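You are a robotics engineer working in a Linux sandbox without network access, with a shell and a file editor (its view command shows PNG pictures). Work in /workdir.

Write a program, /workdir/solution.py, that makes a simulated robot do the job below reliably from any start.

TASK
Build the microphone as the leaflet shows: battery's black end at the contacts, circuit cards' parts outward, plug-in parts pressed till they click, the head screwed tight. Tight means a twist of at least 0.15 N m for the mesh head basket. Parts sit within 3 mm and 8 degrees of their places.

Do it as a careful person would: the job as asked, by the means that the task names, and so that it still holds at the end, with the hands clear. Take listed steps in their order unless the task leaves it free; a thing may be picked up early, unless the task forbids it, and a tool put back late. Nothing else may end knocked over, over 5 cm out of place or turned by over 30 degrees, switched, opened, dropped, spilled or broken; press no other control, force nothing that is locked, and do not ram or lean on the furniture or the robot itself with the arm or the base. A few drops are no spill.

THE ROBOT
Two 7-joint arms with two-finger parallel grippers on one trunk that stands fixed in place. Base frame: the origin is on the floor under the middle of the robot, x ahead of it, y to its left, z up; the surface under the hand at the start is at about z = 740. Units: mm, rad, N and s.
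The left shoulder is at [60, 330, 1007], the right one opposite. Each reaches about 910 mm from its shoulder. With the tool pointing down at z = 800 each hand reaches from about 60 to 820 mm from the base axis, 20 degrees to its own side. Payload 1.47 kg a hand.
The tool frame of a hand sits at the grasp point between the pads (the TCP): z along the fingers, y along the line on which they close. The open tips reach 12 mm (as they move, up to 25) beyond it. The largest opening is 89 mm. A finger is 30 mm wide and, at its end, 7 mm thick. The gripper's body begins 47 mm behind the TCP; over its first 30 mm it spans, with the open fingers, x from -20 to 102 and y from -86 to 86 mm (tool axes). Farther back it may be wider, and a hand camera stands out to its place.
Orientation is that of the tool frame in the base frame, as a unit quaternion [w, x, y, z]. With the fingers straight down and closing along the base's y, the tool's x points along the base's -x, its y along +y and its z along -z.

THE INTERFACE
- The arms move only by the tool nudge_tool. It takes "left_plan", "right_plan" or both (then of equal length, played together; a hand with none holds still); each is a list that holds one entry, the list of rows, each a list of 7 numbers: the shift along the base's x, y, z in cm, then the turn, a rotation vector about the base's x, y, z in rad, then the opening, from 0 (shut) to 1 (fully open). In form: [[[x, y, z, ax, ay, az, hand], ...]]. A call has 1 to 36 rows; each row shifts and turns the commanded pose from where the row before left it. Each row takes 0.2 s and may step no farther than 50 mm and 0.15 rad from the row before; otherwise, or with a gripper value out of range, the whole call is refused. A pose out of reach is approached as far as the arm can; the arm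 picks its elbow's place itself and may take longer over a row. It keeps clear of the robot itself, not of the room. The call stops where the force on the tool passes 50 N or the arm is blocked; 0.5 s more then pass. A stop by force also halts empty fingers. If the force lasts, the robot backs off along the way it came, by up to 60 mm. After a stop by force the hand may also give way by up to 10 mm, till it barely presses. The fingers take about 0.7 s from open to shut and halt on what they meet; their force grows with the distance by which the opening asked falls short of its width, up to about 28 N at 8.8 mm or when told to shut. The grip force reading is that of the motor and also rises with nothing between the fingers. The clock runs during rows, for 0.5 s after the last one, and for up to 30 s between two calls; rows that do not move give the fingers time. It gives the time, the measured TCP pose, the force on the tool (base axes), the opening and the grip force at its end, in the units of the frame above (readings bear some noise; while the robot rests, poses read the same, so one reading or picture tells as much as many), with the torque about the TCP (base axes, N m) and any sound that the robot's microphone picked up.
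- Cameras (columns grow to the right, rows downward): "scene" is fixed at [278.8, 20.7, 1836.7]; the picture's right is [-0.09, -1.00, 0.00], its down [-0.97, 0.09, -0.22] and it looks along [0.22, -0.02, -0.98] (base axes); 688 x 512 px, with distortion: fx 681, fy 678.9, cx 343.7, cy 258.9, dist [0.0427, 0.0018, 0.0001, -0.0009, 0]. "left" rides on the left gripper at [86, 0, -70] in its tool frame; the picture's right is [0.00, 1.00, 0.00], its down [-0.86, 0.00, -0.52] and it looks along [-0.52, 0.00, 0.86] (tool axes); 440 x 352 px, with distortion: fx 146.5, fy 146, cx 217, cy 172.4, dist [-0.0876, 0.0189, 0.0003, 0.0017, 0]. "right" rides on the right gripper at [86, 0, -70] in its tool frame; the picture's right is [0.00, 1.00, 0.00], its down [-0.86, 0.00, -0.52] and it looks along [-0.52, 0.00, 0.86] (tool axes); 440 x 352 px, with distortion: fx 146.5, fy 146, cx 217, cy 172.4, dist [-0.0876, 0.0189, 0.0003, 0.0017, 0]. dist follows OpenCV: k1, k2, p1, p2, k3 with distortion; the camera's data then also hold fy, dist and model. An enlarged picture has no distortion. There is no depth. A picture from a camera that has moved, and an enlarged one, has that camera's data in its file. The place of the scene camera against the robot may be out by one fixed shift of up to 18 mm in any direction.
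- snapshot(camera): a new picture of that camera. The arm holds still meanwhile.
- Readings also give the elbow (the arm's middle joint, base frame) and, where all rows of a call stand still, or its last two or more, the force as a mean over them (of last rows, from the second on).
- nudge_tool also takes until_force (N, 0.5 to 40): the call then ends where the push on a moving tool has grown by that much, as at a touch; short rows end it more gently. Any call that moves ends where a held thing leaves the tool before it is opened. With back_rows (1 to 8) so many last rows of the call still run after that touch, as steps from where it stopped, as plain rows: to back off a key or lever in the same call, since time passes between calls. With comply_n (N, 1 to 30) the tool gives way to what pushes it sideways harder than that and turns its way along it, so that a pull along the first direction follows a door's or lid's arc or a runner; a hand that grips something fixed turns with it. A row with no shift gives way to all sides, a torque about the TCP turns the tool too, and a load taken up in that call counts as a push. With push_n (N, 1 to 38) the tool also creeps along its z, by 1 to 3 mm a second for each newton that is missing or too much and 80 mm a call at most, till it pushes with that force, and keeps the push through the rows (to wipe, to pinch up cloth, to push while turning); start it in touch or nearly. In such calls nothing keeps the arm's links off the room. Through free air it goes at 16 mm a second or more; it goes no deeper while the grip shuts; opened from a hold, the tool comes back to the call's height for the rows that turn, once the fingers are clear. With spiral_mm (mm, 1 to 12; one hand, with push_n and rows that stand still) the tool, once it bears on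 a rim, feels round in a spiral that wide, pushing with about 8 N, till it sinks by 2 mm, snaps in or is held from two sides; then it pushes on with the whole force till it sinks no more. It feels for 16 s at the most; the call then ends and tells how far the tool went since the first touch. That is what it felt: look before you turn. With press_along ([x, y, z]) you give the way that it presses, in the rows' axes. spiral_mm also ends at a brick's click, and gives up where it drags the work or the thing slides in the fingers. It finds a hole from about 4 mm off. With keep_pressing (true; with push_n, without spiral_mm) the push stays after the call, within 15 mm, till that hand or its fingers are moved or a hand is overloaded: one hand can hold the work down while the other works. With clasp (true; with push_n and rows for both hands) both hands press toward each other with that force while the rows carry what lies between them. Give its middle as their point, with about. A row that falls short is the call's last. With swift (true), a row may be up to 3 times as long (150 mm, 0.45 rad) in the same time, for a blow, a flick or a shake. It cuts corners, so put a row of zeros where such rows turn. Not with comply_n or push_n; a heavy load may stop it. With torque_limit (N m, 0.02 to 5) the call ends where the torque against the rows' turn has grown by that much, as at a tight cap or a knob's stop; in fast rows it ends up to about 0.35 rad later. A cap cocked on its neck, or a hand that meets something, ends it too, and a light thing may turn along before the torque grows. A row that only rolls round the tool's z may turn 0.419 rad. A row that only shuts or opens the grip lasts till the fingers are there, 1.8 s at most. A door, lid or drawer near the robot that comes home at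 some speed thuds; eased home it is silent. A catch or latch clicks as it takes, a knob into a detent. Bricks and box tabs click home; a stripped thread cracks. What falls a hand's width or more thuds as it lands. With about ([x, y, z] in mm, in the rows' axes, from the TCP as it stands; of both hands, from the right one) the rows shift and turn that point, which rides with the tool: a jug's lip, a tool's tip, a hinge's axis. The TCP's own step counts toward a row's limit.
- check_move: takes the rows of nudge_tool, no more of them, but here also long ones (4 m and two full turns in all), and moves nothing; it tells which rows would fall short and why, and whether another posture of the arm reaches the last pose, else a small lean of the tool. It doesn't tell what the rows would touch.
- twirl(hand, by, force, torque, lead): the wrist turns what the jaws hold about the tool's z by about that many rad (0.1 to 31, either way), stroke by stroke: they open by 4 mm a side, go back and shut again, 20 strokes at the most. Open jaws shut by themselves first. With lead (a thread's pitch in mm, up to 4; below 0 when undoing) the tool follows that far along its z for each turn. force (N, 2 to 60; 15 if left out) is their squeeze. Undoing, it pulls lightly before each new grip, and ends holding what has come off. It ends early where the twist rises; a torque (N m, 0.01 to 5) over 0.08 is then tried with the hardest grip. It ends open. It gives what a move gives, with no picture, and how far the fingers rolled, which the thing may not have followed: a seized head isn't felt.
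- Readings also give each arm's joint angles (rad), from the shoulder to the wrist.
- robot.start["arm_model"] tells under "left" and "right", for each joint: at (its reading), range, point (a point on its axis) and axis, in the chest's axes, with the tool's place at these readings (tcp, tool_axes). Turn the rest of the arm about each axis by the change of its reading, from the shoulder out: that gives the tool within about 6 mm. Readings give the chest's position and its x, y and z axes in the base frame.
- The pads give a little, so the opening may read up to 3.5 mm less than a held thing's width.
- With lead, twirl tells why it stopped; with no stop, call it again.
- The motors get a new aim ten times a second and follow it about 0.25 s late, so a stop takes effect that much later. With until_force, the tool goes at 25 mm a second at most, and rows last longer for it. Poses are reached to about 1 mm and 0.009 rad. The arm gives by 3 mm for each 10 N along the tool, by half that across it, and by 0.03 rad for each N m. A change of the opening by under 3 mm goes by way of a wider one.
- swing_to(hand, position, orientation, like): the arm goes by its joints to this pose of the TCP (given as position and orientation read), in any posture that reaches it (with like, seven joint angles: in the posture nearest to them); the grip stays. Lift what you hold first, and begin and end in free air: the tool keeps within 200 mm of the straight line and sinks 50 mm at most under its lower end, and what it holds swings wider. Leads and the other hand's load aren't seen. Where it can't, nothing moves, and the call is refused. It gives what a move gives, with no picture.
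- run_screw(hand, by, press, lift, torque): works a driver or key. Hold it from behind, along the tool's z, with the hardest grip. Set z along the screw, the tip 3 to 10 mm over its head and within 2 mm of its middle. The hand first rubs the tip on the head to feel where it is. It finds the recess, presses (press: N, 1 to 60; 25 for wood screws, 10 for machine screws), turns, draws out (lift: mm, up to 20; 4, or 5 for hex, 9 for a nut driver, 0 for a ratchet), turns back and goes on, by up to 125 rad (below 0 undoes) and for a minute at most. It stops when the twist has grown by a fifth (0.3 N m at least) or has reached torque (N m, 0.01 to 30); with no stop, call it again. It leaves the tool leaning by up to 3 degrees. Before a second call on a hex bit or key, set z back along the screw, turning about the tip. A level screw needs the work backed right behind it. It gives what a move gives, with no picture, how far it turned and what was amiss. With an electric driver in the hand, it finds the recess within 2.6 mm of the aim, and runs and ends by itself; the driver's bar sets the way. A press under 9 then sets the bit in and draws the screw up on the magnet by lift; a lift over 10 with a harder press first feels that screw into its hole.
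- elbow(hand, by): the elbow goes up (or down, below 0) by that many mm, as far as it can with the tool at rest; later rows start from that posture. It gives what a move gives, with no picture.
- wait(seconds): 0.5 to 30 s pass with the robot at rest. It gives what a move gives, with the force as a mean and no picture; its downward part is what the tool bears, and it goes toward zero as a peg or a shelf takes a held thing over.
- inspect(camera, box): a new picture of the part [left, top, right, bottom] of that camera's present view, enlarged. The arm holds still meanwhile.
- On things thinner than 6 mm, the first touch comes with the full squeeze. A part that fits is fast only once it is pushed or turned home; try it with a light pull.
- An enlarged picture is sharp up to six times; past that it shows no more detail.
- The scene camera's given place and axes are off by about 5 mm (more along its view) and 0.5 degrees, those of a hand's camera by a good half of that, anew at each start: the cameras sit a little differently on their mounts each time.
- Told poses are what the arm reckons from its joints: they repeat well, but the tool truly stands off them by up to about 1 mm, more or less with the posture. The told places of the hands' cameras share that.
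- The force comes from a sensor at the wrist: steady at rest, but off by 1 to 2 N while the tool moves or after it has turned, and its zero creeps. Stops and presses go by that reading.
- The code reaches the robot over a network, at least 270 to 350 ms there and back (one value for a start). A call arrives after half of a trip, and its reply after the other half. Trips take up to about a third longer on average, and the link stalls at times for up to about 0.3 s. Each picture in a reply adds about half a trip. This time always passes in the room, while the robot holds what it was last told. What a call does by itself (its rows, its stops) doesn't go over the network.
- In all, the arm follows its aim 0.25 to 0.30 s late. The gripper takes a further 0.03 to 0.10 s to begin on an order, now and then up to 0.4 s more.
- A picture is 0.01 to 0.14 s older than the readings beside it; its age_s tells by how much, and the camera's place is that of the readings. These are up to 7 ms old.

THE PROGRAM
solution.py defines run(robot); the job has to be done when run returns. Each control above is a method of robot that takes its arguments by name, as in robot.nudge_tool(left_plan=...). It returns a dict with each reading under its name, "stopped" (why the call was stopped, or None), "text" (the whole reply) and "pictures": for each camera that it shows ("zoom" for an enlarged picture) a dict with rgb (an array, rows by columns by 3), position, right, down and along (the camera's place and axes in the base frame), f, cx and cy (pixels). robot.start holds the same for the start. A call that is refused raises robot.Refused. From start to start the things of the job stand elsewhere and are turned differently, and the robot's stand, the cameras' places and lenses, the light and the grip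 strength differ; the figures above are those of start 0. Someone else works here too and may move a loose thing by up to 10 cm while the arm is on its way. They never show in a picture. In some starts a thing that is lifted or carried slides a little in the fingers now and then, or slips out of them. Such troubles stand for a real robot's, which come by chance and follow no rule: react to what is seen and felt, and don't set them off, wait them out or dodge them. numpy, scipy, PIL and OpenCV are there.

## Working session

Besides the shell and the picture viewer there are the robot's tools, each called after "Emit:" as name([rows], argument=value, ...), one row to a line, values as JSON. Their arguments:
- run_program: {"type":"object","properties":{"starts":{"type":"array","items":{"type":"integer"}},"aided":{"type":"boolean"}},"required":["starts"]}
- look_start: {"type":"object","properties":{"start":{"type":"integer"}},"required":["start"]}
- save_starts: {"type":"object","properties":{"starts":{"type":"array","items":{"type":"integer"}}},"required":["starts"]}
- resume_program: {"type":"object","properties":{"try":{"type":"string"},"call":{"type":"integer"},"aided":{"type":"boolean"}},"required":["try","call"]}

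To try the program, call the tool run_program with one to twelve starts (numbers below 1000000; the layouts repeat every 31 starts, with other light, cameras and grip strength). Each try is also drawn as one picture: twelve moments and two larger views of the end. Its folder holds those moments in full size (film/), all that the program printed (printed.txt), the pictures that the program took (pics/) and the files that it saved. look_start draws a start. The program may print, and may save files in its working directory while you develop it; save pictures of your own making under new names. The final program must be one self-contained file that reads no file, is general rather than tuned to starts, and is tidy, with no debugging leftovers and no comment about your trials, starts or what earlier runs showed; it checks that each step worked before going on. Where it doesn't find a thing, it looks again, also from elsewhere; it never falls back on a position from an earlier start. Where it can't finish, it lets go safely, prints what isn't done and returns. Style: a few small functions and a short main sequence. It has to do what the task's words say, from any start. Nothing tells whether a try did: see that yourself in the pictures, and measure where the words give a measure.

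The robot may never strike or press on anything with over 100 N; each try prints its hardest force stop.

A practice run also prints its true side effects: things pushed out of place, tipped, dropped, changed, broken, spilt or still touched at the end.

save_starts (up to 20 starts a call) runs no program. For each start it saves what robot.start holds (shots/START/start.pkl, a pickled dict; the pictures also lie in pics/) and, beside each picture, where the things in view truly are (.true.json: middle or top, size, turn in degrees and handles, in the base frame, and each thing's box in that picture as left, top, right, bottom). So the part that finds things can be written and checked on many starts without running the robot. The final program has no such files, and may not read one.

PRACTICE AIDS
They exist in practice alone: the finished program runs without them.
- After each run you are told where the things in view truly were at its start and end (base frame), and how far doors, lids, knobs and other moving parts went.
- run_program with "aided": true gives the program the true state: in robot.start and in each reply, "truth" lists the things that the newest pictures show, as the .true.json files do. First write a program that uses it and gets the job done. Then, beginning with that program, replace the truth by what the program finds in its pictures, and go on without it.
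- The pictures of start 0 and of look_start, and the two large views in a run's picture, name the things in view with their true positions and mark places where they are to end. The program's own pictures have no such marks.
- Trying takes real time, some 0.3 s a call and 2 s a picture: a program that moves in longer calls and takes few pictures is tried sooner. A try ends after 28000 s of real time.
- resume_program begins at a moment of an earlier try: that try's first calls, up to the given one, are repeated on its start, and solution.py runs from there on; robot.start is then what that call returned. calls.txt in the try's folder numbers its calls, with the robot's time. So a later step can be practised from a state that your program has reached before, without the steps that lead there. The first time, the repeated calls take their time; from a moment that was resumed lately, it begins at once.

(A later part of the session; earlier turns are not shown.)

```bash
cd /workdir && cat src/g_plan.py src/h_bench.py
```

```text
# ---------------------------------------------------------------- choosing a grip

# Grips that differ only in where the pads lie: the tool's poses in the part's frame, how poorly
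# each holds, and the part's width there.
Grips = namedtuple("Grips", "poses costs width")
# A place for the tool, with the arm's joints and the fingers' opening there.
Stand = namedtuple("Stand", "pose joints opening")
Plan = namedtuple("Plan", "cost hand grip width stand")


def likenesses(kind):
    """The turns that leave a part as it is."""
    count = PARTS[kind].turns or 24
    turns = [turn(Z, 360 * k / count) for k in range(count)]
    if kind in REVERSIBLE:
        turns += [T @ pose(2 * SHAPES[kind].centre) @ turn(X, 180) for T in turns]
    return np.array(turns)


def nearest_likeness(kind, T, reference):
    """The pose that looks like T and is turned least from reference."""
    options = T @ likenesses(kind)
    T = options[np.einsum("nij,ij->n", options[:, :3, :3], reference[:3, :3]).argmax()]
    return T if PARTS[kind].turns else T @ turn(Z, heading(T[:3, :3].T @ reference[:3, 0]))


def pad_cost(patch, forward, aside, end, weight, middle):
    """How poorly a pad holds this patch when it points forward and its end lies there; the weight acts at middle."""
    inward = np.c_[(end - patch) @ forward, 16 - np.abs((patch - end) @ aside), 36 - (end - patch) @ forward].min(axis=1)
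    held = patch[inward > 0]
    if len(held) < 2 or inward.max() < 2.9:
        return np.inf
    spread = np.sqrt(held.var(axis=0).sum()) + 1
    lever = norm(held.mean(axis=0) - middle)
    off_middle = (held.mean(axis=0) - end) @ aside
    return (2.5 / spread) ** 2 + (5.5 / inward.max()) ** 2 + weight * lever / spread / 5 + (off_middle / 12) ** 2


@functools.cache
def grips(kind):
    """The ways to hold a part, by pinch and lean of the tool."""
    part, tree, found = PARTS[kind], cKDTree(SHAPES[kind].points), []
    for pinch, lean in itertools.product(part.pinches, range(-165, 181, 15)):
        patch = np.array(list(itertools.product(*[np.linspace(a, b, int((b - a) / 1.5) + 1) for a, b in pinch[2:]])))
        forward, aside = turn(X, lean)[1:3, 1:3] @ [0, -1], turn(X, lean)[1:3, 1]
        spheres, span = hand_balls(pinch.width + 0.8), max(8, np.ptp(patch @ aside) / 2 - 6)
        ends = [((patch @ forward).min() + depth) * forward + ((patch @ aside).mean() + offset) * aside
                for depth in (3, 4, 5, 6, 7.5, 9, 12, 16, 22, 30, 38, 46) for offset in np.linspace(-span, span, 5)]
        middle = place(inverse(pinch.frame), part.middle * Z)[1:]
        costs = np.array([pad_cost(patch, forward, aside, end, part.weight, middle) for end in ends])
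        spots = np.array([pinch.frame @ pose((0, *(end - tip(pinch.width) * forward))) for end in ends])[costs < 8]
        for side in (1, -1) if part.turns == 1 else (1,):
            poses = spots @ (turn(X, lean) @ turn(Z, 90 * side) @ DOWN)
            gaps = tree.query(carried(poses, spheres)[..., :3], distance_upper_bound=50)[0] - spheres[:, 3]
            fine = (gaps.min(axis=1) > -0.2) & (gaps[:, -len(BODY_BALLS):].min(axis=1) > 6)
            if fine.any():
                from_foot = (norm(place_all(poses, tip(pinch.width) * Z)) / 105) ** 3
                found.append(Grips(poses[fine], (costs[costs < 8] + from_foot + 0.25 * slopes(poses) ** 2)[fine], pinch.width))
    return found


def corner_grips():
    """Grips on a card's faces that leave the other corner of its top free."""
    poses = [turn(Z, flip) @ pose((4.5, 0, 53 + lean / 8)) @ turn(Y, lean) @ pose((16, 0, tip(2))) @ turn(Z, roll) @ DOWN
             for flip, lean, roll in itertools.product((0, 180), (0, 20, 40, 60, 75), (0, 180))]
    return [Grips(T[None], np.ones(1), 2) for T in poses]


def slopes(poses):
    """How far the tool leans from straight down, in rad."""
    return np.arccos(np.clip(-poses[:, 2, 2], -1, 1))


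def room_costs(space, poses, width, opening, slack=0.0):
    """How cramped a hand is at each of these poses, shut and open, and on its way back from there."""
    fingers = carried(poses, np.vstack([finger_balls(width), finger_balls(opening)]))
    body = carried(poses, BODY_BALLS)
    costs, low = np.full(len(poses), np.inf), space.above(fingers)
    clear = (low > 0.3 - slack) & (space.above(body) > 8 - 2 * slack)
    if clear.any():
        back = np.c_[-poses[clear, :3, 2], np.zeros(clear.sum())][:, None]
        near = np.minimum(space.beside(fingers[clear], 6), space.beside(fingers[clear, 1::2] + 25 * back, 6))
        wide = np.min([space.beside(body[clear] + way, 20) for way in (0, 50 * back, 100 * back, [0, 0, 45, 0])], axis=0)
        cost = 2 * (1 - near / 6) ** 2 + 2 * (1 - wide / 20) ** 2 + 2 * np.clip(1 - low[clear] / 3, 0, 1) ** 2
        costs[clear] = np.where((near > 0.3 - slack) & (wide > 5 - 2 * slack), cost, np.inf)
    return costs


def reach_costs(hand, space, poses, lift, back=0.0):
    """How strained the arm is at each of these poses and when raised and drawn back from there; and its joints."""
    costs, joints = np.full(len(poses), np.inf), np.zeros((len(poses), 7))
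    tried = np.flatnonzero((norm(place_all(poses, -150 * Z) - hand.arm.shoulder) < 800) & (slopes(poses) < 1.85))
    tried = tried[space.gap(carried(poses[tried] @ pose(-15 * Z), BODY_BALLS[::3]), 1) > -10]
    if len(tried):
        joints[tried], ok = hand.arm.solve(poses[tried])
        tried = tried[ok]
    if len(tried):
        raised, ok = hand.arm.solve(pose(lift * Z) @ poses[tried] @ pose(-back * Z), joints[tried])
        links = hand.arm.link_balls(hand.arm.forward(joints[tried])[1])
        gap = np.minimum(space.gap(links), norm(links[..., :3] - hand.other.arm.shoulder).min(axis=1) - 250)
        strain = hand.arm.strain(joints[tried]) + hand.arm.strain(raised) / 2
        across = (np.maximum(-hand.side * poses[tried, 1, 3], 0) / 350) ** 2
        costs[tried] = np.where(ok & (gap > 5), strain + across + 1 - gap / 25 + 0.4 * slopes(poses[tried]) ** 2, np.inf)
    for T in hand.failed_at:
        costs += 3 * ((norm(poses[:, :3, 3] - T[:3, 3]) < 60) & (np.einsum("nij,ij->n", poses[:, :3, :3], T[:3, :3]) > 2.8))
    return costs, joints


def place_all(poses, point):
    return poses[:, :3, :3] @ point + poses[:, :3, 3]


class Site:
    """Where a hand is to take or put a part: the poses that the part may have there, and the room round it."""

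    def __init__(self, space, poses, lift, back, openings, costs=0.0):
        self.space, self.poses, self.retreat, self.openings = space, np.asarray(poses), (lift, back), openings
        self.costs, self.slack = costs, 0.0

    def reach(self, hand, families):
        """For each family of grips (row) and pose of the part (column) the cost of reaching there."""
        middles = np.array([family.poses[family.costs.argmin()] for family in families])
        costs, _ = reach_costs(hand, self.space, (self.poses[None] @ middles[:, None]).reshape(-1, 4, 4), *self.retreat)
        return costs.reshape(len(families), -1) + self.costs

    def room(self, family, reach):
        """For each grip of a family the least cost here, and the tool's pose and the opening for it."""
        order = np.argsort(reach)[:np.isfinite(reach).sum()]
        openings = [min(family.width + extra, WIDE) for extra in self.openings]
        for columns in np.array_split(order, -(-len(order) // 8))[:12]:
            poses = self.poses[columns][None] @ family.poses[:, None]
            costs = np.stack([room_costs(self.space, poses.reshape(-1, 4, 4), family.width, opening, self.slack)
                              .reshape(poses.shape[:2]) + reach[columns] + 0.7 * k for k, opening in enumerate(openings)], axis=2)
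            if np.isfinite(costs).any():
                break
        column, opening = np.unravel_index(costs.reshape(len(poses), -1).argmin(axis=1), costs.shape[1:])
        return costs.min(axis=(1, 2)), poses[np.arange(len(poses)), column], np.array(openings)[opening]

    def stand(self, hand, T, opening):
        reach, joints = reach_costs(hand, self.space, T[None], *self.retreat)
        return Stand(T, joints[0], opening) if np.isfinite(reach[0]) else None


def reachable(hand, families, sites):
    """The families with which this hand reaches all sites, each with its costs of reaching them."""
    entries = [(family,) for family in families]
    for site in sites:
        rows = site.reach(hand, [entry[0] for entry in entries]) if entries else []
        entries = [(*entry, row) for entry, row in zip(entries, rows) if np.isfinite(row).any()]
    return entries


def best_plan(hands, families, *sites):
    """The hand and grip that serve these sites best, with its stand at the first; None if there is none."""
    ranked = [(family.costs.min() + sum(row.min() for row in rows), hand, family, rows)
              for hand in hands for family, *rows in reachable(hand, families, sites)]
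    best, enough = None, np.inf
    for bound, hand, family, rows in sorted(ranked, key=lambda entry: entry[0]):
        if bound >= enough:
            break
        totals, rooms = family.costs, []
        for site, row in zip(sites, rows):
            if np.isfinite(totals).any():
                rooms.append(site.room(family, row))
                totals = totals + rooms[-1][0]
        for k in np.argsort(totals)[:3]:
            if totals[k] < (best.cost if best else np.inf):
                stands = [site.stand(hand, poses[k], openings[k]) for site, (_, poses, openings) in zip(sites, rooms)]
                if all(stands):
                    best = Plan(totals[k], hand, family.poses[k], family.width, stands[0])
                    enough = bound + 0.4 * (best.cost - bound) - 0.1
    return best


def onward_costs(hands, families, here, there):
    """For each pose of the site here, about what it costs to bring the part from it to the site there."""
    best = np.full(len(here.poses), np.inf)
    for hand in hands:
        for family, second, first in reachable(hand, families, (there, here)):
            costs, columns = family.costs + there.room(family, second)[0], np.flatnonzero(np.isfinite(first))
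            poses = (here.poses[columns][None] @ family.poses[np.isfinite(costs), None]).reshape(-1, 4, 4)
            low = here.space.above(carried(poses, hand_balls(family.width))).reshape(-1, len(columns))
            costs = np.where(low > 0.5, costs[np.isfinite(costs), None] + 2 * np.clip(1 - low / 3, 0, 1) ** 2, np.inf)
            best[columns] = np.minimum(best[columns], first[columns] + costs.min(axis=0, initial=np.inf))
    return best


def all_plans(hand, families, site):
    """The best plan of each family with which this hand serves a site."""
    return list(filter(None, [best_plan([hand], [family], site) for family, _ in reachable(hand, families, [site])]))


def meeting(space, *plans):
    """The easiest place in the air for two hands to hold one part: its cost, and the plans with their stands there."""
    poses = np.array([pose((x, y, 970)) @ turn(Z, yaw)
                      for x, y, yaw in itertools.product((420, 520), (-70, 70), range(0, 360, 15))])
    costs, joints = zip(*[reach_costs(plan.hand, space, poses @ plan.grip, 0, 70) for plan in plans])
    links = [plan.hand.arm.link_balls(plan.hand.arm.forward(q)[1]) for plan, q in zip(plans, joints)]
    bodies = [carried(poses @ plan.grip, BODY_BALLS) for plan in plans]
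    gaps = np.min([(norm(a[:, :, None, :3] - b[:, None, :, :3]) - a[:, :, None, 3] - b[:, None, :, 3]).min(axis=(1, 2))
                   for a, b in (links, (links[0], bodies[1]), (links[1], bodies[0]))], axis=0)
    costs = np.where(gaps > 40, sum(costs) + 60 / gaps, np.inf)
    k = costs.argmin()
    return costs[k], [plan._replace(stand=Stand(poses[k] @ plan.grip, q[k], plan.width + 10)) for plan, q in zip(plans, joints)]


def best_pass(space, givings, takings):
    """The best way to pass a part between two such plans: the first with its whole cost, and both as they meet."""
    pairs = []
    for giving in givings:
        beside = Space(place(giving.grip, cloud(hand_balls(giving.width + 4))), Floor(pose(-1000 * Z)))
        pairs += [(giving.cost + taking.cost + room_costs(beside, taking.grip[None], taking.width, taking.width + 10, -3.5)[0],
                   giving, taking) for taking in takings]
    options = []
    for cost, giving, taking in sorted(pairs, key=lambda pair: pair[0])[:8]:
        extra, met = meeting(space, giving, taking)
        options += [(giving._replace(cost=cost + extra), met)] * bool(np.isfinite(cost + extra))
    return min(options, key=lambda option: option[0].cost, default=(None, None))


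def wobble(kind, T):
    """How easily a part that rests at T, on a floor at height 0, tips over."""
    corners = place(T, SHAPES[kind].corners)
    _, footprint, _ = cv2.minAreaRect(corners[corners[:, 2] < 1.5, :2].astype(np.float32))
    return (place(T, PARTS[kind].middle * Z)[2] / (min(footprint) + 1)) ** 2


# ---------------------------------------------------------------- keeping track of the bench

STATIONS = [(460, 240), (540, 420), (380, 170), (580, 220)]  # where the hands look from, each on its side


def station_pose(hand, number):
    x, y = STATIONS[number % len(STATIONS)]
    return pose((x, y * hand.side, 1200)) @ turn(Y, -15) @ turn(Z, 180) @ DOWN


def overview(hand):
    ys = sorted([-140 * hand.side, 690 * hand.side])
    view = hand.overview(np.array([225, ys[0]]), np.array([970, ys[1]]))
    dumpview(view, 'over_%s_%d' % (hand.name, CALLS[0])) #DEV
    return view


class Bench:
    """The hands, and what is known of the things on the table."""

    def __init__(self, robot):
        self.hands = [Hand(robot, name) for name in ("left", "right")]
        self.hands[1].other, self.hands[0].other = self.hands
        self.base, self.holders, self.leaflet = Thing("base"), Thing("holders"), Thing("leaflet")
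        self.loose = [Thing(step.kind) for step in STEPS]
        self.in_holders = {}
        for kind, T in HELD:
            self.in_holders[next(part for part in self.loose if part.kind == kind and part not in self.in_holders)] = T
        self.parked, self.uncalibrated, self.surveys, self.stale = set(), [], 0, True
        self.setbacks = (Setback, robot.Refused)

    @property
    def mat(self):
        return self.holders.pose

    @property
    def floor(self):
        return Floor(self.mat, self.base.pose)

    def things(self, *without):
        """All that stands on the table in a known place."""
        without = [*without, *[hand.load for hand in self.hands]]
        return [thing for thing in (self.base, self.holders, self.leaflet, *self.loose)
                if thing.pose is not None and thing not in without]

    def space(self, *without, headroom=0.0):
        """The room that all other things leave free; headroom keeps the arms over things that are not known yet."""
        points = np.vstack([place(thing.pose, thing.shape.points) for thing in self.things(*without)])
        return Space(points, Floor(shifted(self.mat, headroom * Z)))

    def others(self, *without):
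        return [(thing.shape, thing.pose) for thing in self.things(*without)]

    def park(self, hand, space=None):
        if hand not in self.parked:
            hand.travel(space or self.space(), pose((190, 620 * hand.side, 1130)) @ turn(Z, 180 + 65 * hand.side) @ DOWN)
            self.parked.add(hand)

    def use(self, hand, space=None):
        """Takes the other hand out of this one's way."""
        self.park(hand.other, space)
        self.parked.discard(hand)
        return hand

    def sights(self, hand_views, point, *without):
        """Sights in which all things but these are struck out."""
        sights = [Sight(view, hand.white, point, self.base.pose) for hand, view in hand_views]
        for sight, thing in itertools.product(sights, self.things(*without)):
            sight.cover(thing.shape.pieces[thing is self.base:], thing.pose)
        return sights

    def find_base(self, hand_views):
        """Finds the desk base anew in overviews."""
        plain = Thing("base")
        sights = [Sight(view, hand.white, self.mat[:3, 3]) for hand, view in hand_views]
        for sight in sights:
            sight.keep_to_table()
            sight.cover(self.leaflet.shape.pieces, self.leaflet.pose)
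        find_parts([plain], sights, Floor(self.mat))
        log('base found', plain.quality, shortpose(plain.pose)) #DEV
        if plain.quality < 0.4:
            raise Setback("the desk base is not to be seen")
        self.base.pose = plain.pose

    def first_look(self):
        """Finds the mat, the leaflet and the desk base from high above."""
        for number in range(len(STATIONS)):
            try:
                for hand in self.hands:
                    hand.swing(station_pose(hand, number))
                hand_views = [(hand, overview(hand)) for hand in self.hands]
                for hand, view in hand_views:
                    hand.white = mat_tint(view)
                sights = [Sight(view, hand.white, view.eye * [1, 1, 0] + TABLE * Z) for hand, view in hand_views]
                self.set_mat(find_mat(sights))
                self.leaflet.pose = find_leaflet(sights, self.mat)
                self.find_base(hand_views)
                return hand_views
            except self.setbacks as setback:
                print(setback)
        raise Setback("the kit is not to be seen")

    def set_mat(self, T):
        self.holders.pose = T
        for part, place_on_mat in self.in_holders.items():
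            part.pose = T @ place_on_mat

    def calibrate(self, hand, first_view):
        """Finds how the hand's camera sits, from the fingers and from views of the desk base or the holders."""
        space = self.space(headroom=112)
        self.use(hand, space)
        target, middle = self.base, place(self.base.pose, TOP * Z)
        if norm((middle - hand.arm.shoulder)[:2]) > 700:
            target, middle = self.holders, place(self.mat, (-290 * hand.side * np.sign(-self.mat[1, 0]), 50, 10))
        out, views = heading(middle - hand.arm.shoulder), [first_view]
        for yaw, rise in ((90, 58), (180, 75), (270, 58)):
            level = turn(Z, out + yaw * hand.side) @ DOWN
            eye = middle + (np.cos(np.radians(rise)) * level[:3, 0] / np.sin(np.radians(rise)) + Z) * (980 - middle[2])
            tools = [turn(turn(Z, out)[:3, 1], -lean) @ level for lean in (rise // 5, 25, 40)]
            tools = np.array([shifted(T, eye - place(T, CAMERA[:3, 3])) for T in tools])
            postures, ok = hand.arm.solve(tools)
            for k in np.flatnonzero(ok & (space.gap(carried(tools, hand.balls())) > 10))[:1]:
                hand.travel(space, tools[k], postures[k])
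                views.append(hand.view(middle[None], 125))
                dumpview(views[-1], 'calib_%d' % CALLS[0]) #DEV
        T, correction = fit_mount(target.shape, target.pose, views, finger_shape(hand.opening))
        hand.mount = nudged(hand.mount, correction)
        log('calib', hand.name, target.kind, len(views), shortpose(T), correction * [1, 1, 1, 57, 57, 57]) #DEV
        if target is self.base:
            self.base.pose = T
        self.park(hand, space)

    def survey(self):
        """Looks the whole bench over, each time from other places, and finds the loose parts."""
        self.surveys += 1
        for hand in sorted(self.hands, key=lambda hand: hand in self.parked):
            self.parked.discard(hand)
            hand.travel(self.space(headroom=112), station_pose(hand, self.surveys - 1))
            if not hand.load and hand.asked != WIDE:
                hand.grip(WIDE)
        self.read_overviews([(hand, overview(hand)) for hand in self.hands])
        self.stale = False

    def read_overviews(self, hand_views):
        views, level = [view for _, view in hand_views], trust((5, 5, 0.01), (0.002, 0.002, 1))
        self.set_mat(fit(MAT_WITH_HOLDERS, self.mat, views, level, self.others(self.holders), 4.0))
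        self.leaflet.pose = fit_leaflet(self.leaflet.pose, self.sights(hand_views, self.mat[:3, 3], self.leaflet, *self.loose))
        fits = [(fit(self.base.shape, self.base.pose, [view], level, reach=4.0), view) for view in views]
        share = max(support(self.base.shape, T, [view])[0] for T, view in fits)
        log('survey base %.2f' % share, 'mat', shortpose(self.mat)) #DEV
        if share < 0.45:
            self.find_base(hand_views)
        parts = [part for part in self.loose if part not in (*self.in_holders, *[hand.load for hand in self.hands])]
        sights = self.sights(hand_views, self.mat[:3, 3], *parts)
        for sight in sights:
            sight.keep_to_table()
        find_parts(parts, sights, self.floor)
        log('survey', ' '.join('%s %.2f%s' % (p.kind, p.quality, offtruth(p)) for p in parts)) #DEV

    def examine(self, hand, part, views):
        """Finds a part exactly in close views."""
        level, before = trust((3, 3, 0.01), 0.002), part.pose
        self.holders.pose = fit(MAT_WITH_HOLDERS, self.mat, views, level, self.others(self.holders), 4.0)
        for thing in self.things(part):
            if thing in self.loose and norm(thing.centre - part.centre) < thing.shape.radius + part.shape.radius + 25:
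                thing.pose = fit(thing.shape, thing.pose, views, trust(1.5, 2), self.others(thing), 2.0)
        sights, others = self.sights([(hand, view) for view in views], part.centre, part), self.others(part)
        if part in self.in_holders:
            poses = [fit(part.shape, before, views, trust((3, 3, 0.7), (2, 2, 1)), others, 4.0)]
        else:
            poses = [rest_fit(part.kind, before, views, self.floor, others)]
            poses += search(part.kind, part.centre, sights, self.floor, others, 5 if part.shape.radius > 20 else 8)
        guesses = [judge(part.shape, T, sights, others) for T in poses]
        if part not in self.in_holders and support(part.shape, max(guesses, key=merit).pose, views, others)[0] < 0.55:
            guesses += [judge(part.shape, T, sights, others) for T in search_propped(part.kind, before, sights, self.floor, others)]
        best = max(guesses, key=lambda guess: merit(guess) * (1.04 if guess is guesses[0] else 1))
        log('examine', part.kind, ['%.0f/%.2f' % (g.score, g.quality) for g in (guesses[0], best)], len(guesses), 'sup %.2f' % support(part.shape, best.pose, views, others)[0], shortpose(best.pose), difference(part.pose, nearest_likeness(part.kind, best.pose, part.pose), part.shape.centre) * [1, 1, 1, 57, 57, 57]) #DEV
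        for v in views: dumpview(v, 'exam_%d_%d' % (CALLS[0], views.index(v)), kind=part.kind, T=best.pose, T0=part.pose, white=hand.white, mat=self.mat, base=self.base.pose, things=[(t.kind, t.pose) for t in self.things(part)]) #DEV
        if best.quality < 0.2 and support(part.shape, best.pose, views, others)[0] < 0.45:
            self.lose(part)
            raise Setback("the %s is not where it was seen" % part.kind)
        part.pose, part.examined = nearest_likeness(part.kind, best.pose, part.pose), True

    def refit_base(self, wide_views, close_views):
        """Finds the desk base exactly, most of all where the close views show it."""
        shape, others = self.base.shape, self.others(self.base)
        T = fit(shape, self.base.pose, wide_views, trust((4, 4, 0.7), (0.15, 0.15, 2)), others, 4.0)
        exact = fit(shape, T, close_views, trust((0.6, 0.6, 0.4), (0.03, 0.03, 0.1)), others, 1.0)
        shares = [support(shape, T, wide_views, others)[0], support(shape, exact, close_views, others)[0]]
        log('refit base', np.round(shares, 2), difference(self.base.pose, T) * [1, 1, 1, 57, 57, 57], difference(T, exact)[:3], shortpose(exact)) #DEV
        for v in close_views: dumpview(v, 'site_%d_%d' % (CALLS[0], close_views.index(v)), T=exact, blockers=[b[1] for b in v.blockers], built=BUILT[:]) #DEV
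        if min(shares) < 0.33:
            self.stale = True
            raise Setback("the desk base is not where it was seen")
        self.base.pose = exact

    def lose(self, part):
        part.not_at.append(part.centre)
        part.pose = None
        self.in_holders.pop(part, None)

    def free_spots(self, part):
        """Places on the mat with room for a part, the handiest first."""
        points = np.array([(x, y, 0) for x, y in grid(MAT[0] / 2, 15)])
        points = place(self.mat, points[np.all(np.abs(points[:, :2]) < MAT[:2] / 2 - part.shape.radius - 5, axis=1)])
        room = self.space(part).tree.query(points + 10 * Z)[0] - part.shape.radius
        far = np.max([norm(points - hand.arm.shoulder * [1, 1, 0] - points * Z) for hand in self.hands], axis=0)
        costs = 4 * np.clip(1 - room / 70, 0, None) ** 2 + ((far - 560) / 130) ** 2
        return distinct(part.shape, [pose(points[k]) for k in np.argsort(costs) if room[k] > -part.shape.radius / 2], 90, 1, 4)

    def build_in(self, part, seat):
        BUILT.append((part.kind, seat)) #DEV
        self.loose.remove(part)
        self.base.shape = Shape(*self.base.shape.pieces, *[piece.moved(seat) for piece in part.shape.pieces])
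        for hand in self.hands:
            hand.failed_at.clear()
```

```bash
cd /workdir && sed -n 1,300p src/i_job.py
```

```text
# ---------------------------------------------------------------- where a part comes from and where it goes

def clear_height(bench, step):
    """How far above its seat a part must hang to clear what is built."""
    points = place(inverse(step.seat), bench.base.shape.points)
    return points[norm(points[:, :2]) < norm(SHAPES[step.kind].corners[:, :2]).max() + 3, 2].max()


def source_site(bench, part):
    return Site(bench.space(part), part.pose @ likenesses(part.kind), 25, 35, (20, 12, 6))


def skew_site(bench, part):
    """The source, for grips that are a little askew; a loose part comes round to them as the fingers shut."""
    steps = np.random.default_rng(bench.surveys).uniform(-1, 1, (500, 6)) * [5, 5, 0, 0.27, 0.27, 0.27]
    poses = [nudged(T, step, part.shape.centre) for T, step in zip(itertools.cycle(part.pose @ likenesses(part.kind)), steps)]
    return Site(bench.space(part), poses, 15, 25, (20, 13), 3 + 10 * norm(steps[:, 3:]) ** 2)


def seat_site(bench, part, step):
    likes = likenesses(part.kind)[:None if any(hand.load for hand in bench.hands) else 24]
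    poses = [bench.base.pose @ shifted(step.seat, drop * Z) @ likes for drop in step.drops]
    return Site(bench.space(part), np.vstack(poses), clear_height(bench, step) - step.drops[0] + 15, 0, (8,),
                np.repeat(2.5 * np.arange(len(poses)), len(likes)))


def relay_sites(bench, part, step):
    """Sites on the mat where a part may be laid down, to be taken again with a better grip."""
    likes, lying = likenesses(part.kind), np.array(rests(part.kind)[::3] + rests(part.kind)[-1:])
    costs = np.array([0.3 * wobble(part.kind, T) - 0.5 * T[2, 2] for T in lying])
    lying, costs = lying[costs < 6], costs[costs < 6]
    for spot in bench.free_spots(part):
        site = Site(bench.space(part), (spot @ lying[:, None] @ likes).reshape(-1, 4, 4), 35, 0, (10,))
        onward = onward_costs(bench.hands, grips(part.kind), site, seat_site(bench, part, step)).reshape(len(lying), -1)
        site.costs = np.repeat(costs + np.minimum(onward.min(axis=1), 20 - 4 * lying[:, 2, 2]), len(likes))
        log('relay spot', spot[:3, 3], 'onward', np.isfinite(onward.min(axis=1)).sum(), 'of', len(lying), onward.min()) #DEV
        yield site


def first_plan(hands, families, sites, *before):
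    """The best plan for the first of these sites that has a good one, else the best of all."""
    plans = []
    for site in sites:
        plans += filter(None, [best_plan(hands, families, *before, site)])
        if plans and plans[-1].cost < 18:
            break
    return cheapest(plans)


def takings(bench, hand, part, step):
    """The plans with which this hand could set in a card that it takes from the other hand."""
    return all_plans(hand, grips(part.kind) + corner_grips(), seat_site(bench, part, step))


def roundabout_plans(bench, part, step):
    """Plans to take a part for a new grip: a card by way of the other hand, any other by way of the mat."""
    source = source_site(bench, part)
    if part.kind != "card":
        return [first_plan(bench.hands, grips(part.kind), relay_sites(bench, part, step), source)]
    return [best_pass(bench.space(part), all_plans(hand, grips(part.kind) + corner_grips(), source),
                      takings(bench, hand.other, part, step))[0] for hand in bench.hands]


def cheapest(plans):
    return min(filter(None, plans), key=lambda plan: plan.cost, default=None)


def choose(bench, step):
    """The part to take for this step and the plan for it; a twin is left for the step that it suits better."""
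    parts = [part for part in bench.loose if part.kind == step.kind]
    steps = [other for other in STEPS if other.kind == step.kind][-len(parts):]
    plans = [[best_plan(bench.hands, grips(step.kind), source_site(bench, part), seat_site(bench, part, other))
              for other in steps] for part in parts]
    first, *_ = min(itertools.permutations(range(len(parts))), key=lambda order: sum(
        plans[k][turn_].cost if plans[k][turn_] else 30 for turn_, k in enumerate(order)))
    part, plan = parts[first], plans[first][0]
    if plan is None or plan.cost > 14:
        plan = cheapest([plan, *roundabout_plans(bench, part, step)])
    if plan is None and part.examined and part not in bench.in_holders:
        plan = best_plan(bench.hands, grips(part.kind), skew_site(bench, part))
    return part, plan


# ---------------------------------------------------------------- taking

@contextlib.contextmanager
def remembering(hand, stand):
    """Makes later plans avoid a stand at which something went wrong."""
    try:
        yield
    except Setback:
        hand.failed_at.append(stand.pose)
        raise


@contextlib.contextmanager
def backing_out(hand, opening, stand):
    """Opens the hand and draws it back to a stand if something goes wrong."""
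    try:
        yield
    except Setback:
        hand.load = None
        hand.grip(opening)
        hand.line(stand, 12)
        raise


def stand_off(space, goal, opening):
    """The nearest pose behind goal in which the open hand is clear of everything."""
    options = [backed(goal, distance) for distance in range(20, 130, 8)]
    mouth = balls((-10, 10), np.linspace(-0.5, 0.5, 7) * opening, tip(opening) - np.array([3, 20]), 3)
    return options[np.argmax(space.beside(carried(options, np.vstack([hand_balls(opening), mouth]))) > 8)]


def look_at(bench, thing, centre):
    """Brings a hand to where it sees a point from near; gives the hand and two views of the thing there."""
    space, leans = bench.space(), itertools.product(range(0, 360, 30), (-40, -15, 0, 25, 50))
    tools = np.array([backed(pose(centre) @ turn(Z, yaw) @ turn(Y, lean) @ DOWN, 45 + thing.shape.radius) for yaw, lean in leans])
    options = [(hand, *reach_costs(hand, space, tools, 20)) for hand in bench.hands]
    room = room_costs(space, tools, 60, 60)
    hand, costs, joints = min(options, key=lambda option: (option[1] + room).min())
    k = np.argmin(costs + room)
    if not np.isfinite(costs[k] + room[k]):
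        raise Setback("no hand gets near the %s" % thing.kind)
    stand = Stand(tools[k], joints[k], 60)
    hand.failed_at.append(stand.pose)
    return hand, bench.use(hand).two_views(space, stand, centre + thing.shape.radius * np.vstack([np.eye(3), -np.eye(3)]))[0]


def check_hold(hand):
    """Sees where the part sits in the fingers now, unless they hide it."""
    part, closing, held = hand.load, hand.pose[:3, 1], place(hand.pose, (tip(hand.width) - 6) * Z)
    foot = part.corners[part.shape.corners[:, 2] < 20]
    views = [hand.view(points).unblocked(1) for points in (part.corners, foot)[:1 + (part.shape.radius > 35)]]
    if support(part.shape, part.pose, views)[1] < 15:
        return log('hold hidden', hand.opening) #DEV
        return
    level = unit(np.cross(closing, Z + 0.01 * X))
    axes = np.c_[level, closing, np.cross(level, closing)]

    def fitted(T, shift, tilt, reach):
        T = fit(part.shape, T, views, trust(shift, tilt, axes, held - place(T, part.shape.centre)), reach=reach)
        return Guess(support(part.shape, T, views)[0], T, 0)

    steady, slid = fitted(part.pose, (0.4, 0.3, 0.5), (0.6, 1.5, 0.6), 2.0), [part.pose]
    if steady.score < 0.5:
        views = [hand.view(part.corners, 25).unblocked(1)]
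        slid = [nudged(part.pose, np.r_[-fall * Z, swing * closing], place(inverse(part.pose), held))
                for fall in (-14, -7, 0, 7) for swing in np.radians(range(-60, 61, 15))]
    slid = max((fitted(T, (1, 0.3, 4), (0.6, 10, 0.6), 8.0) for T in slid), key=lambda guess: guess.score)
    log('hold %.2f %.2f' % (steady.score, slid.score), hand.opening, *[difference(hand.grasp, inverse(hand.pose) @ g.pose, part.shape.centre) * [1, 1, 1, 57, 57, 57] for g in (steady, slid)]) #DEV
    dumpview(views[0], 'hold_%d' % CALLS[0], kind=part.kind, T=steady.pose, T1=slid.pose, T0=part.pose) #DEV
    best = slid if slid.score > steady.score + 0.08 else steady
    if best.score < 0.3:
        hand.misses = np.inf
        raise Setback("the %s is not held as it should be" % part.kind)
    part.pose, hand.grasp = best.pose, inverse(hand.pose) @ best.pose


def close_on(hand, part, goal, width):
    """Moves the open fingers in to goal and shuts them on the part."""
    hand.line(goal, 6, until_force=6)
    log('at part', difference(goal, hand.pose)[:3], hand.force) #DEV
    short, points = norm(hand.pose[:3, 3] - goal[:3, 3]), place(inverse(hand.pose) @ part.pose, part.shape.points)
    if short > 3:
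        if short > 7 or np.all(points[np.abs(points[:, 0]) < 13, 2] > tip(width) - 6):
            raise Setback("the fingers did not get round the %s" % part.kind)
        hand.line(backed(hand.aim, 1))
    hand.grip(0)
    if not -4.5 < hand.opening - width < 3:
        raise Setback("the fingers did not close on the %s" % part.kind)


def lift_out(hand, space):
    """Raises the held part till it is clear of its surroundings."""
    heights = np.arange(22, 100, 8)
    points = place(hand.load.pose, hand.load.shape.points[::3])
    gaps = space.beside(carried([pose(height * Z) for height in heights], np.c_[points, np.zeros(len(points))]))
    if not hand.line(shifted(hand.aim, heights[np.argmax(gaps > 3)] * Z), 6, until_force=8) and hand.stopped:
        raise Setback("the %s did not come free" % hand.load.kind)


def seize(hand, part, plan, stand, goal):
    """Goes in from stand to goal and grips the part; if that fails, the hand lets go and draws back."""
    end = place(plan.grip, tip(plan.width) * Z)
    hand.arrive(stand, tip(plan.width) * Z, goal[:3, 2])
    with backing_out(hand, plan.stand.opening, stand):
        close_on(hand, part, shifted(hand.aim, goal[:3, 3] - stand[:3, 3]), plan.width)
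    play = difference(inverse(plan.grip), inverse(hand.pose) @ part.pose, end)
    hand.load, hand.grasp, hand.width = part, nudged(inverse(plan.grip), play * [1, 0, 1, 0, 1, 0], end), plan.width
    hand.misses = 0


def take(bench, part, plan):
    """Looks at the part and picks it up, unless it lies otherwise than the plan had it."""
    hand, (goal, _, opening) = bench.use(plan.hand), plan.stand
    part.pose = seen = nearest_likeness(part.kind, part.pose, goal @ inverse(plan.grip))
    stand, grip = plan.stand._replace(pose=stand_off(bench.space(), goal, opening)), inverse(seen) @ goal
    bench.examine(hand, part, *hand.two_views(bench.space(), stand, part.corners))
    change, goal = difference(seen, part.pose, part.shape.centre), part.pose @ grip
    room = room_costs(bench.space(part), goal[None], plan.width, opening, 0.7)[0]
    if norm(change[:3]) > 8 or norm(change[3:]) > 0.2 or not np.isfinite(room):
        return
    stand = stand_off(bench.space(), goal, opening)
    seize(hand, part, plan, stand, goal)
    bench.in_holders.pop(part, None)
    with backing_out(hand, opening, stand):
        lift_out(hand, bench.space())
    check_hold(hand)


def hand_over(bench, giving, taking):
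    """Passes the held part to the other hand."""
    giver, taker, part = giving.hand, taking.hand, giving.hand.load
    giver.travel(bench.space(), giving.stand.pose, giving.stand.joints)
    bench.parked.discard(taker)
    taker.grip(taking.stand.opening)
    taker.travel(bench.space(), backed(taking.stand.pose, 45), taking.stand.joints)
    views, others = [taker.view(part.corners)], [(hand_shape(round(giver.opening)), giver.pose)]
    part.pose = fit(part.shape, part.pose, views, trust(1.0, 0.7), others, 2.0)
    log('hand over', difference(giver.pose @ giver.grasp, part.pose, part.shape.centre), support(part.shape, part.pose, views, others)); dumpview(views[0], 'over_%d' % CALLS[0], kind=part.kind, T=part.pose) #DEV
    seize(taker, part, taking, backed(part.pose @ taking.grip, 35), part.pose @ taking.grip)
    let_go(giver, giving.stand.opening)
    bench.use(taker)
    check_hold(taker)


def fetch(bench, step):
    """Picks up the step's part, or looks for it."""
    if any(part.pose is None for part in bench.loose if part.kind == step.kind):
        return bench.survey()
    part, plan = choose(bench, step)
    if plan:
        log('=====', part.kind, plan.hand.name, '%.1f' % plan.cost, plan.width, place(plan.grip, [0, 0, tip(plan.width)]), 'lean %.0f' % angle(plan.grip[:3, 2], -Z), 'slope %.0f' % angle(plan.stand.pose[:3, 2], -Z), plan.stand.opening) #DEV
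        with remembering(plan.hand, plan.stand):
            take(bench, part, plan)
    elif not part.examined:
        part.examined = True
        hand, views = look_at(bench, part, part.centre)
        bench.examine(hand, part, views)
    else:
        bench.lose(part)
        raise Setback("there is no room to take the %s" % part.kind)


# ---------------------------------------------------------------- putting

def let_go(hand, opening):
    """Opens the fingers and draws them back."""
    part, hand.load = hand.load, None
    hand.grip(opening)
    depth = tip(opening) - place(inverse(hand.pose), part.corners)[:, 2].min()
    hand.line(backed(hand.aim, np.clip(depth, 0, 50) + 20), 12)


def set_down(bench, hand, stand):
    """Lays the held part on the mat."""
    part = hand.load
    hand.travel(bench.space(), shifted(stand.pose, 25 * Z), stand.joints)
    planned = part.pose
    check_hold(hand)
    if norm(difference(planned, part.pose)[3:]) > 0.2:
        raise Setback("the %s has shifted in the fingers" % part.kind)
    way = part.corners[:, 2].min() - bench.mat[2, 3]
    hand.line(shifted(hand.aim, -(way + 1.5) * Z), 4, until_force=4)
    log('set down', part.kind, part.corners[:, 2].min() - bench.mat[2, 3], shortpose(part.pose)) #DEV
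    if part.corners[:, 2].min() > bench.mat[2, 3] + 6:
        bench.stale = True
        raise Setback("something is in the way of the %s" % part.kind)
    let_go(hand, stand.opening)
    part.pose, part.examined = settle(part.kind, part.pose, bench.floor), False


def put_away(bench, hand):
    """Lowers the held part to the mat by feel, however it sits in the fingers."""
    part, space, spot = hand.load, bench.space(), bench.free_spots(hand.load)[0]
    height = 2 * part.shape.radius + 30
    tools = np.array([spot @ pose(height * Z) @ turn(Z, yaw) @ turn(Y, lean) @ DOWN
                      for yaw in range(0, 360, 30) for lean in (0, 30)])
    costs, joints = reach_costs(hand, space, tools, -height + 25)
    k = np.argmin(costs + room_costs(space, pose((30 - height) * Z) @ tools, hand.width, hand.width + 10))
    hand.travel(space, tools[k], joints[k])
    hand.line(shifted(hand.aim, (2 - space.above(carried([hand.aim], hand_balls(hand.width)))[0]) * Z), 6, until_force=4)
    let_go(hand, hand.width + 10)
    part.pose = None


def height_above(bench, part, step):
    return (inverse(bench.base.pose @ step.seat) @ part.pose)[2, 3]


def move_to_height(bench, hand, step, height, stride, **options):
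    """Moves the held part straight up or down, as the desk base stands, to this height above its seat."""
    way = (height - height_above(bench, hand.load, step)) * bench.base.pose[:3, 2]
    return hand.line(shifted(hand.aim, way), stride, **options)


def tap_in(bench, hand, step):
```

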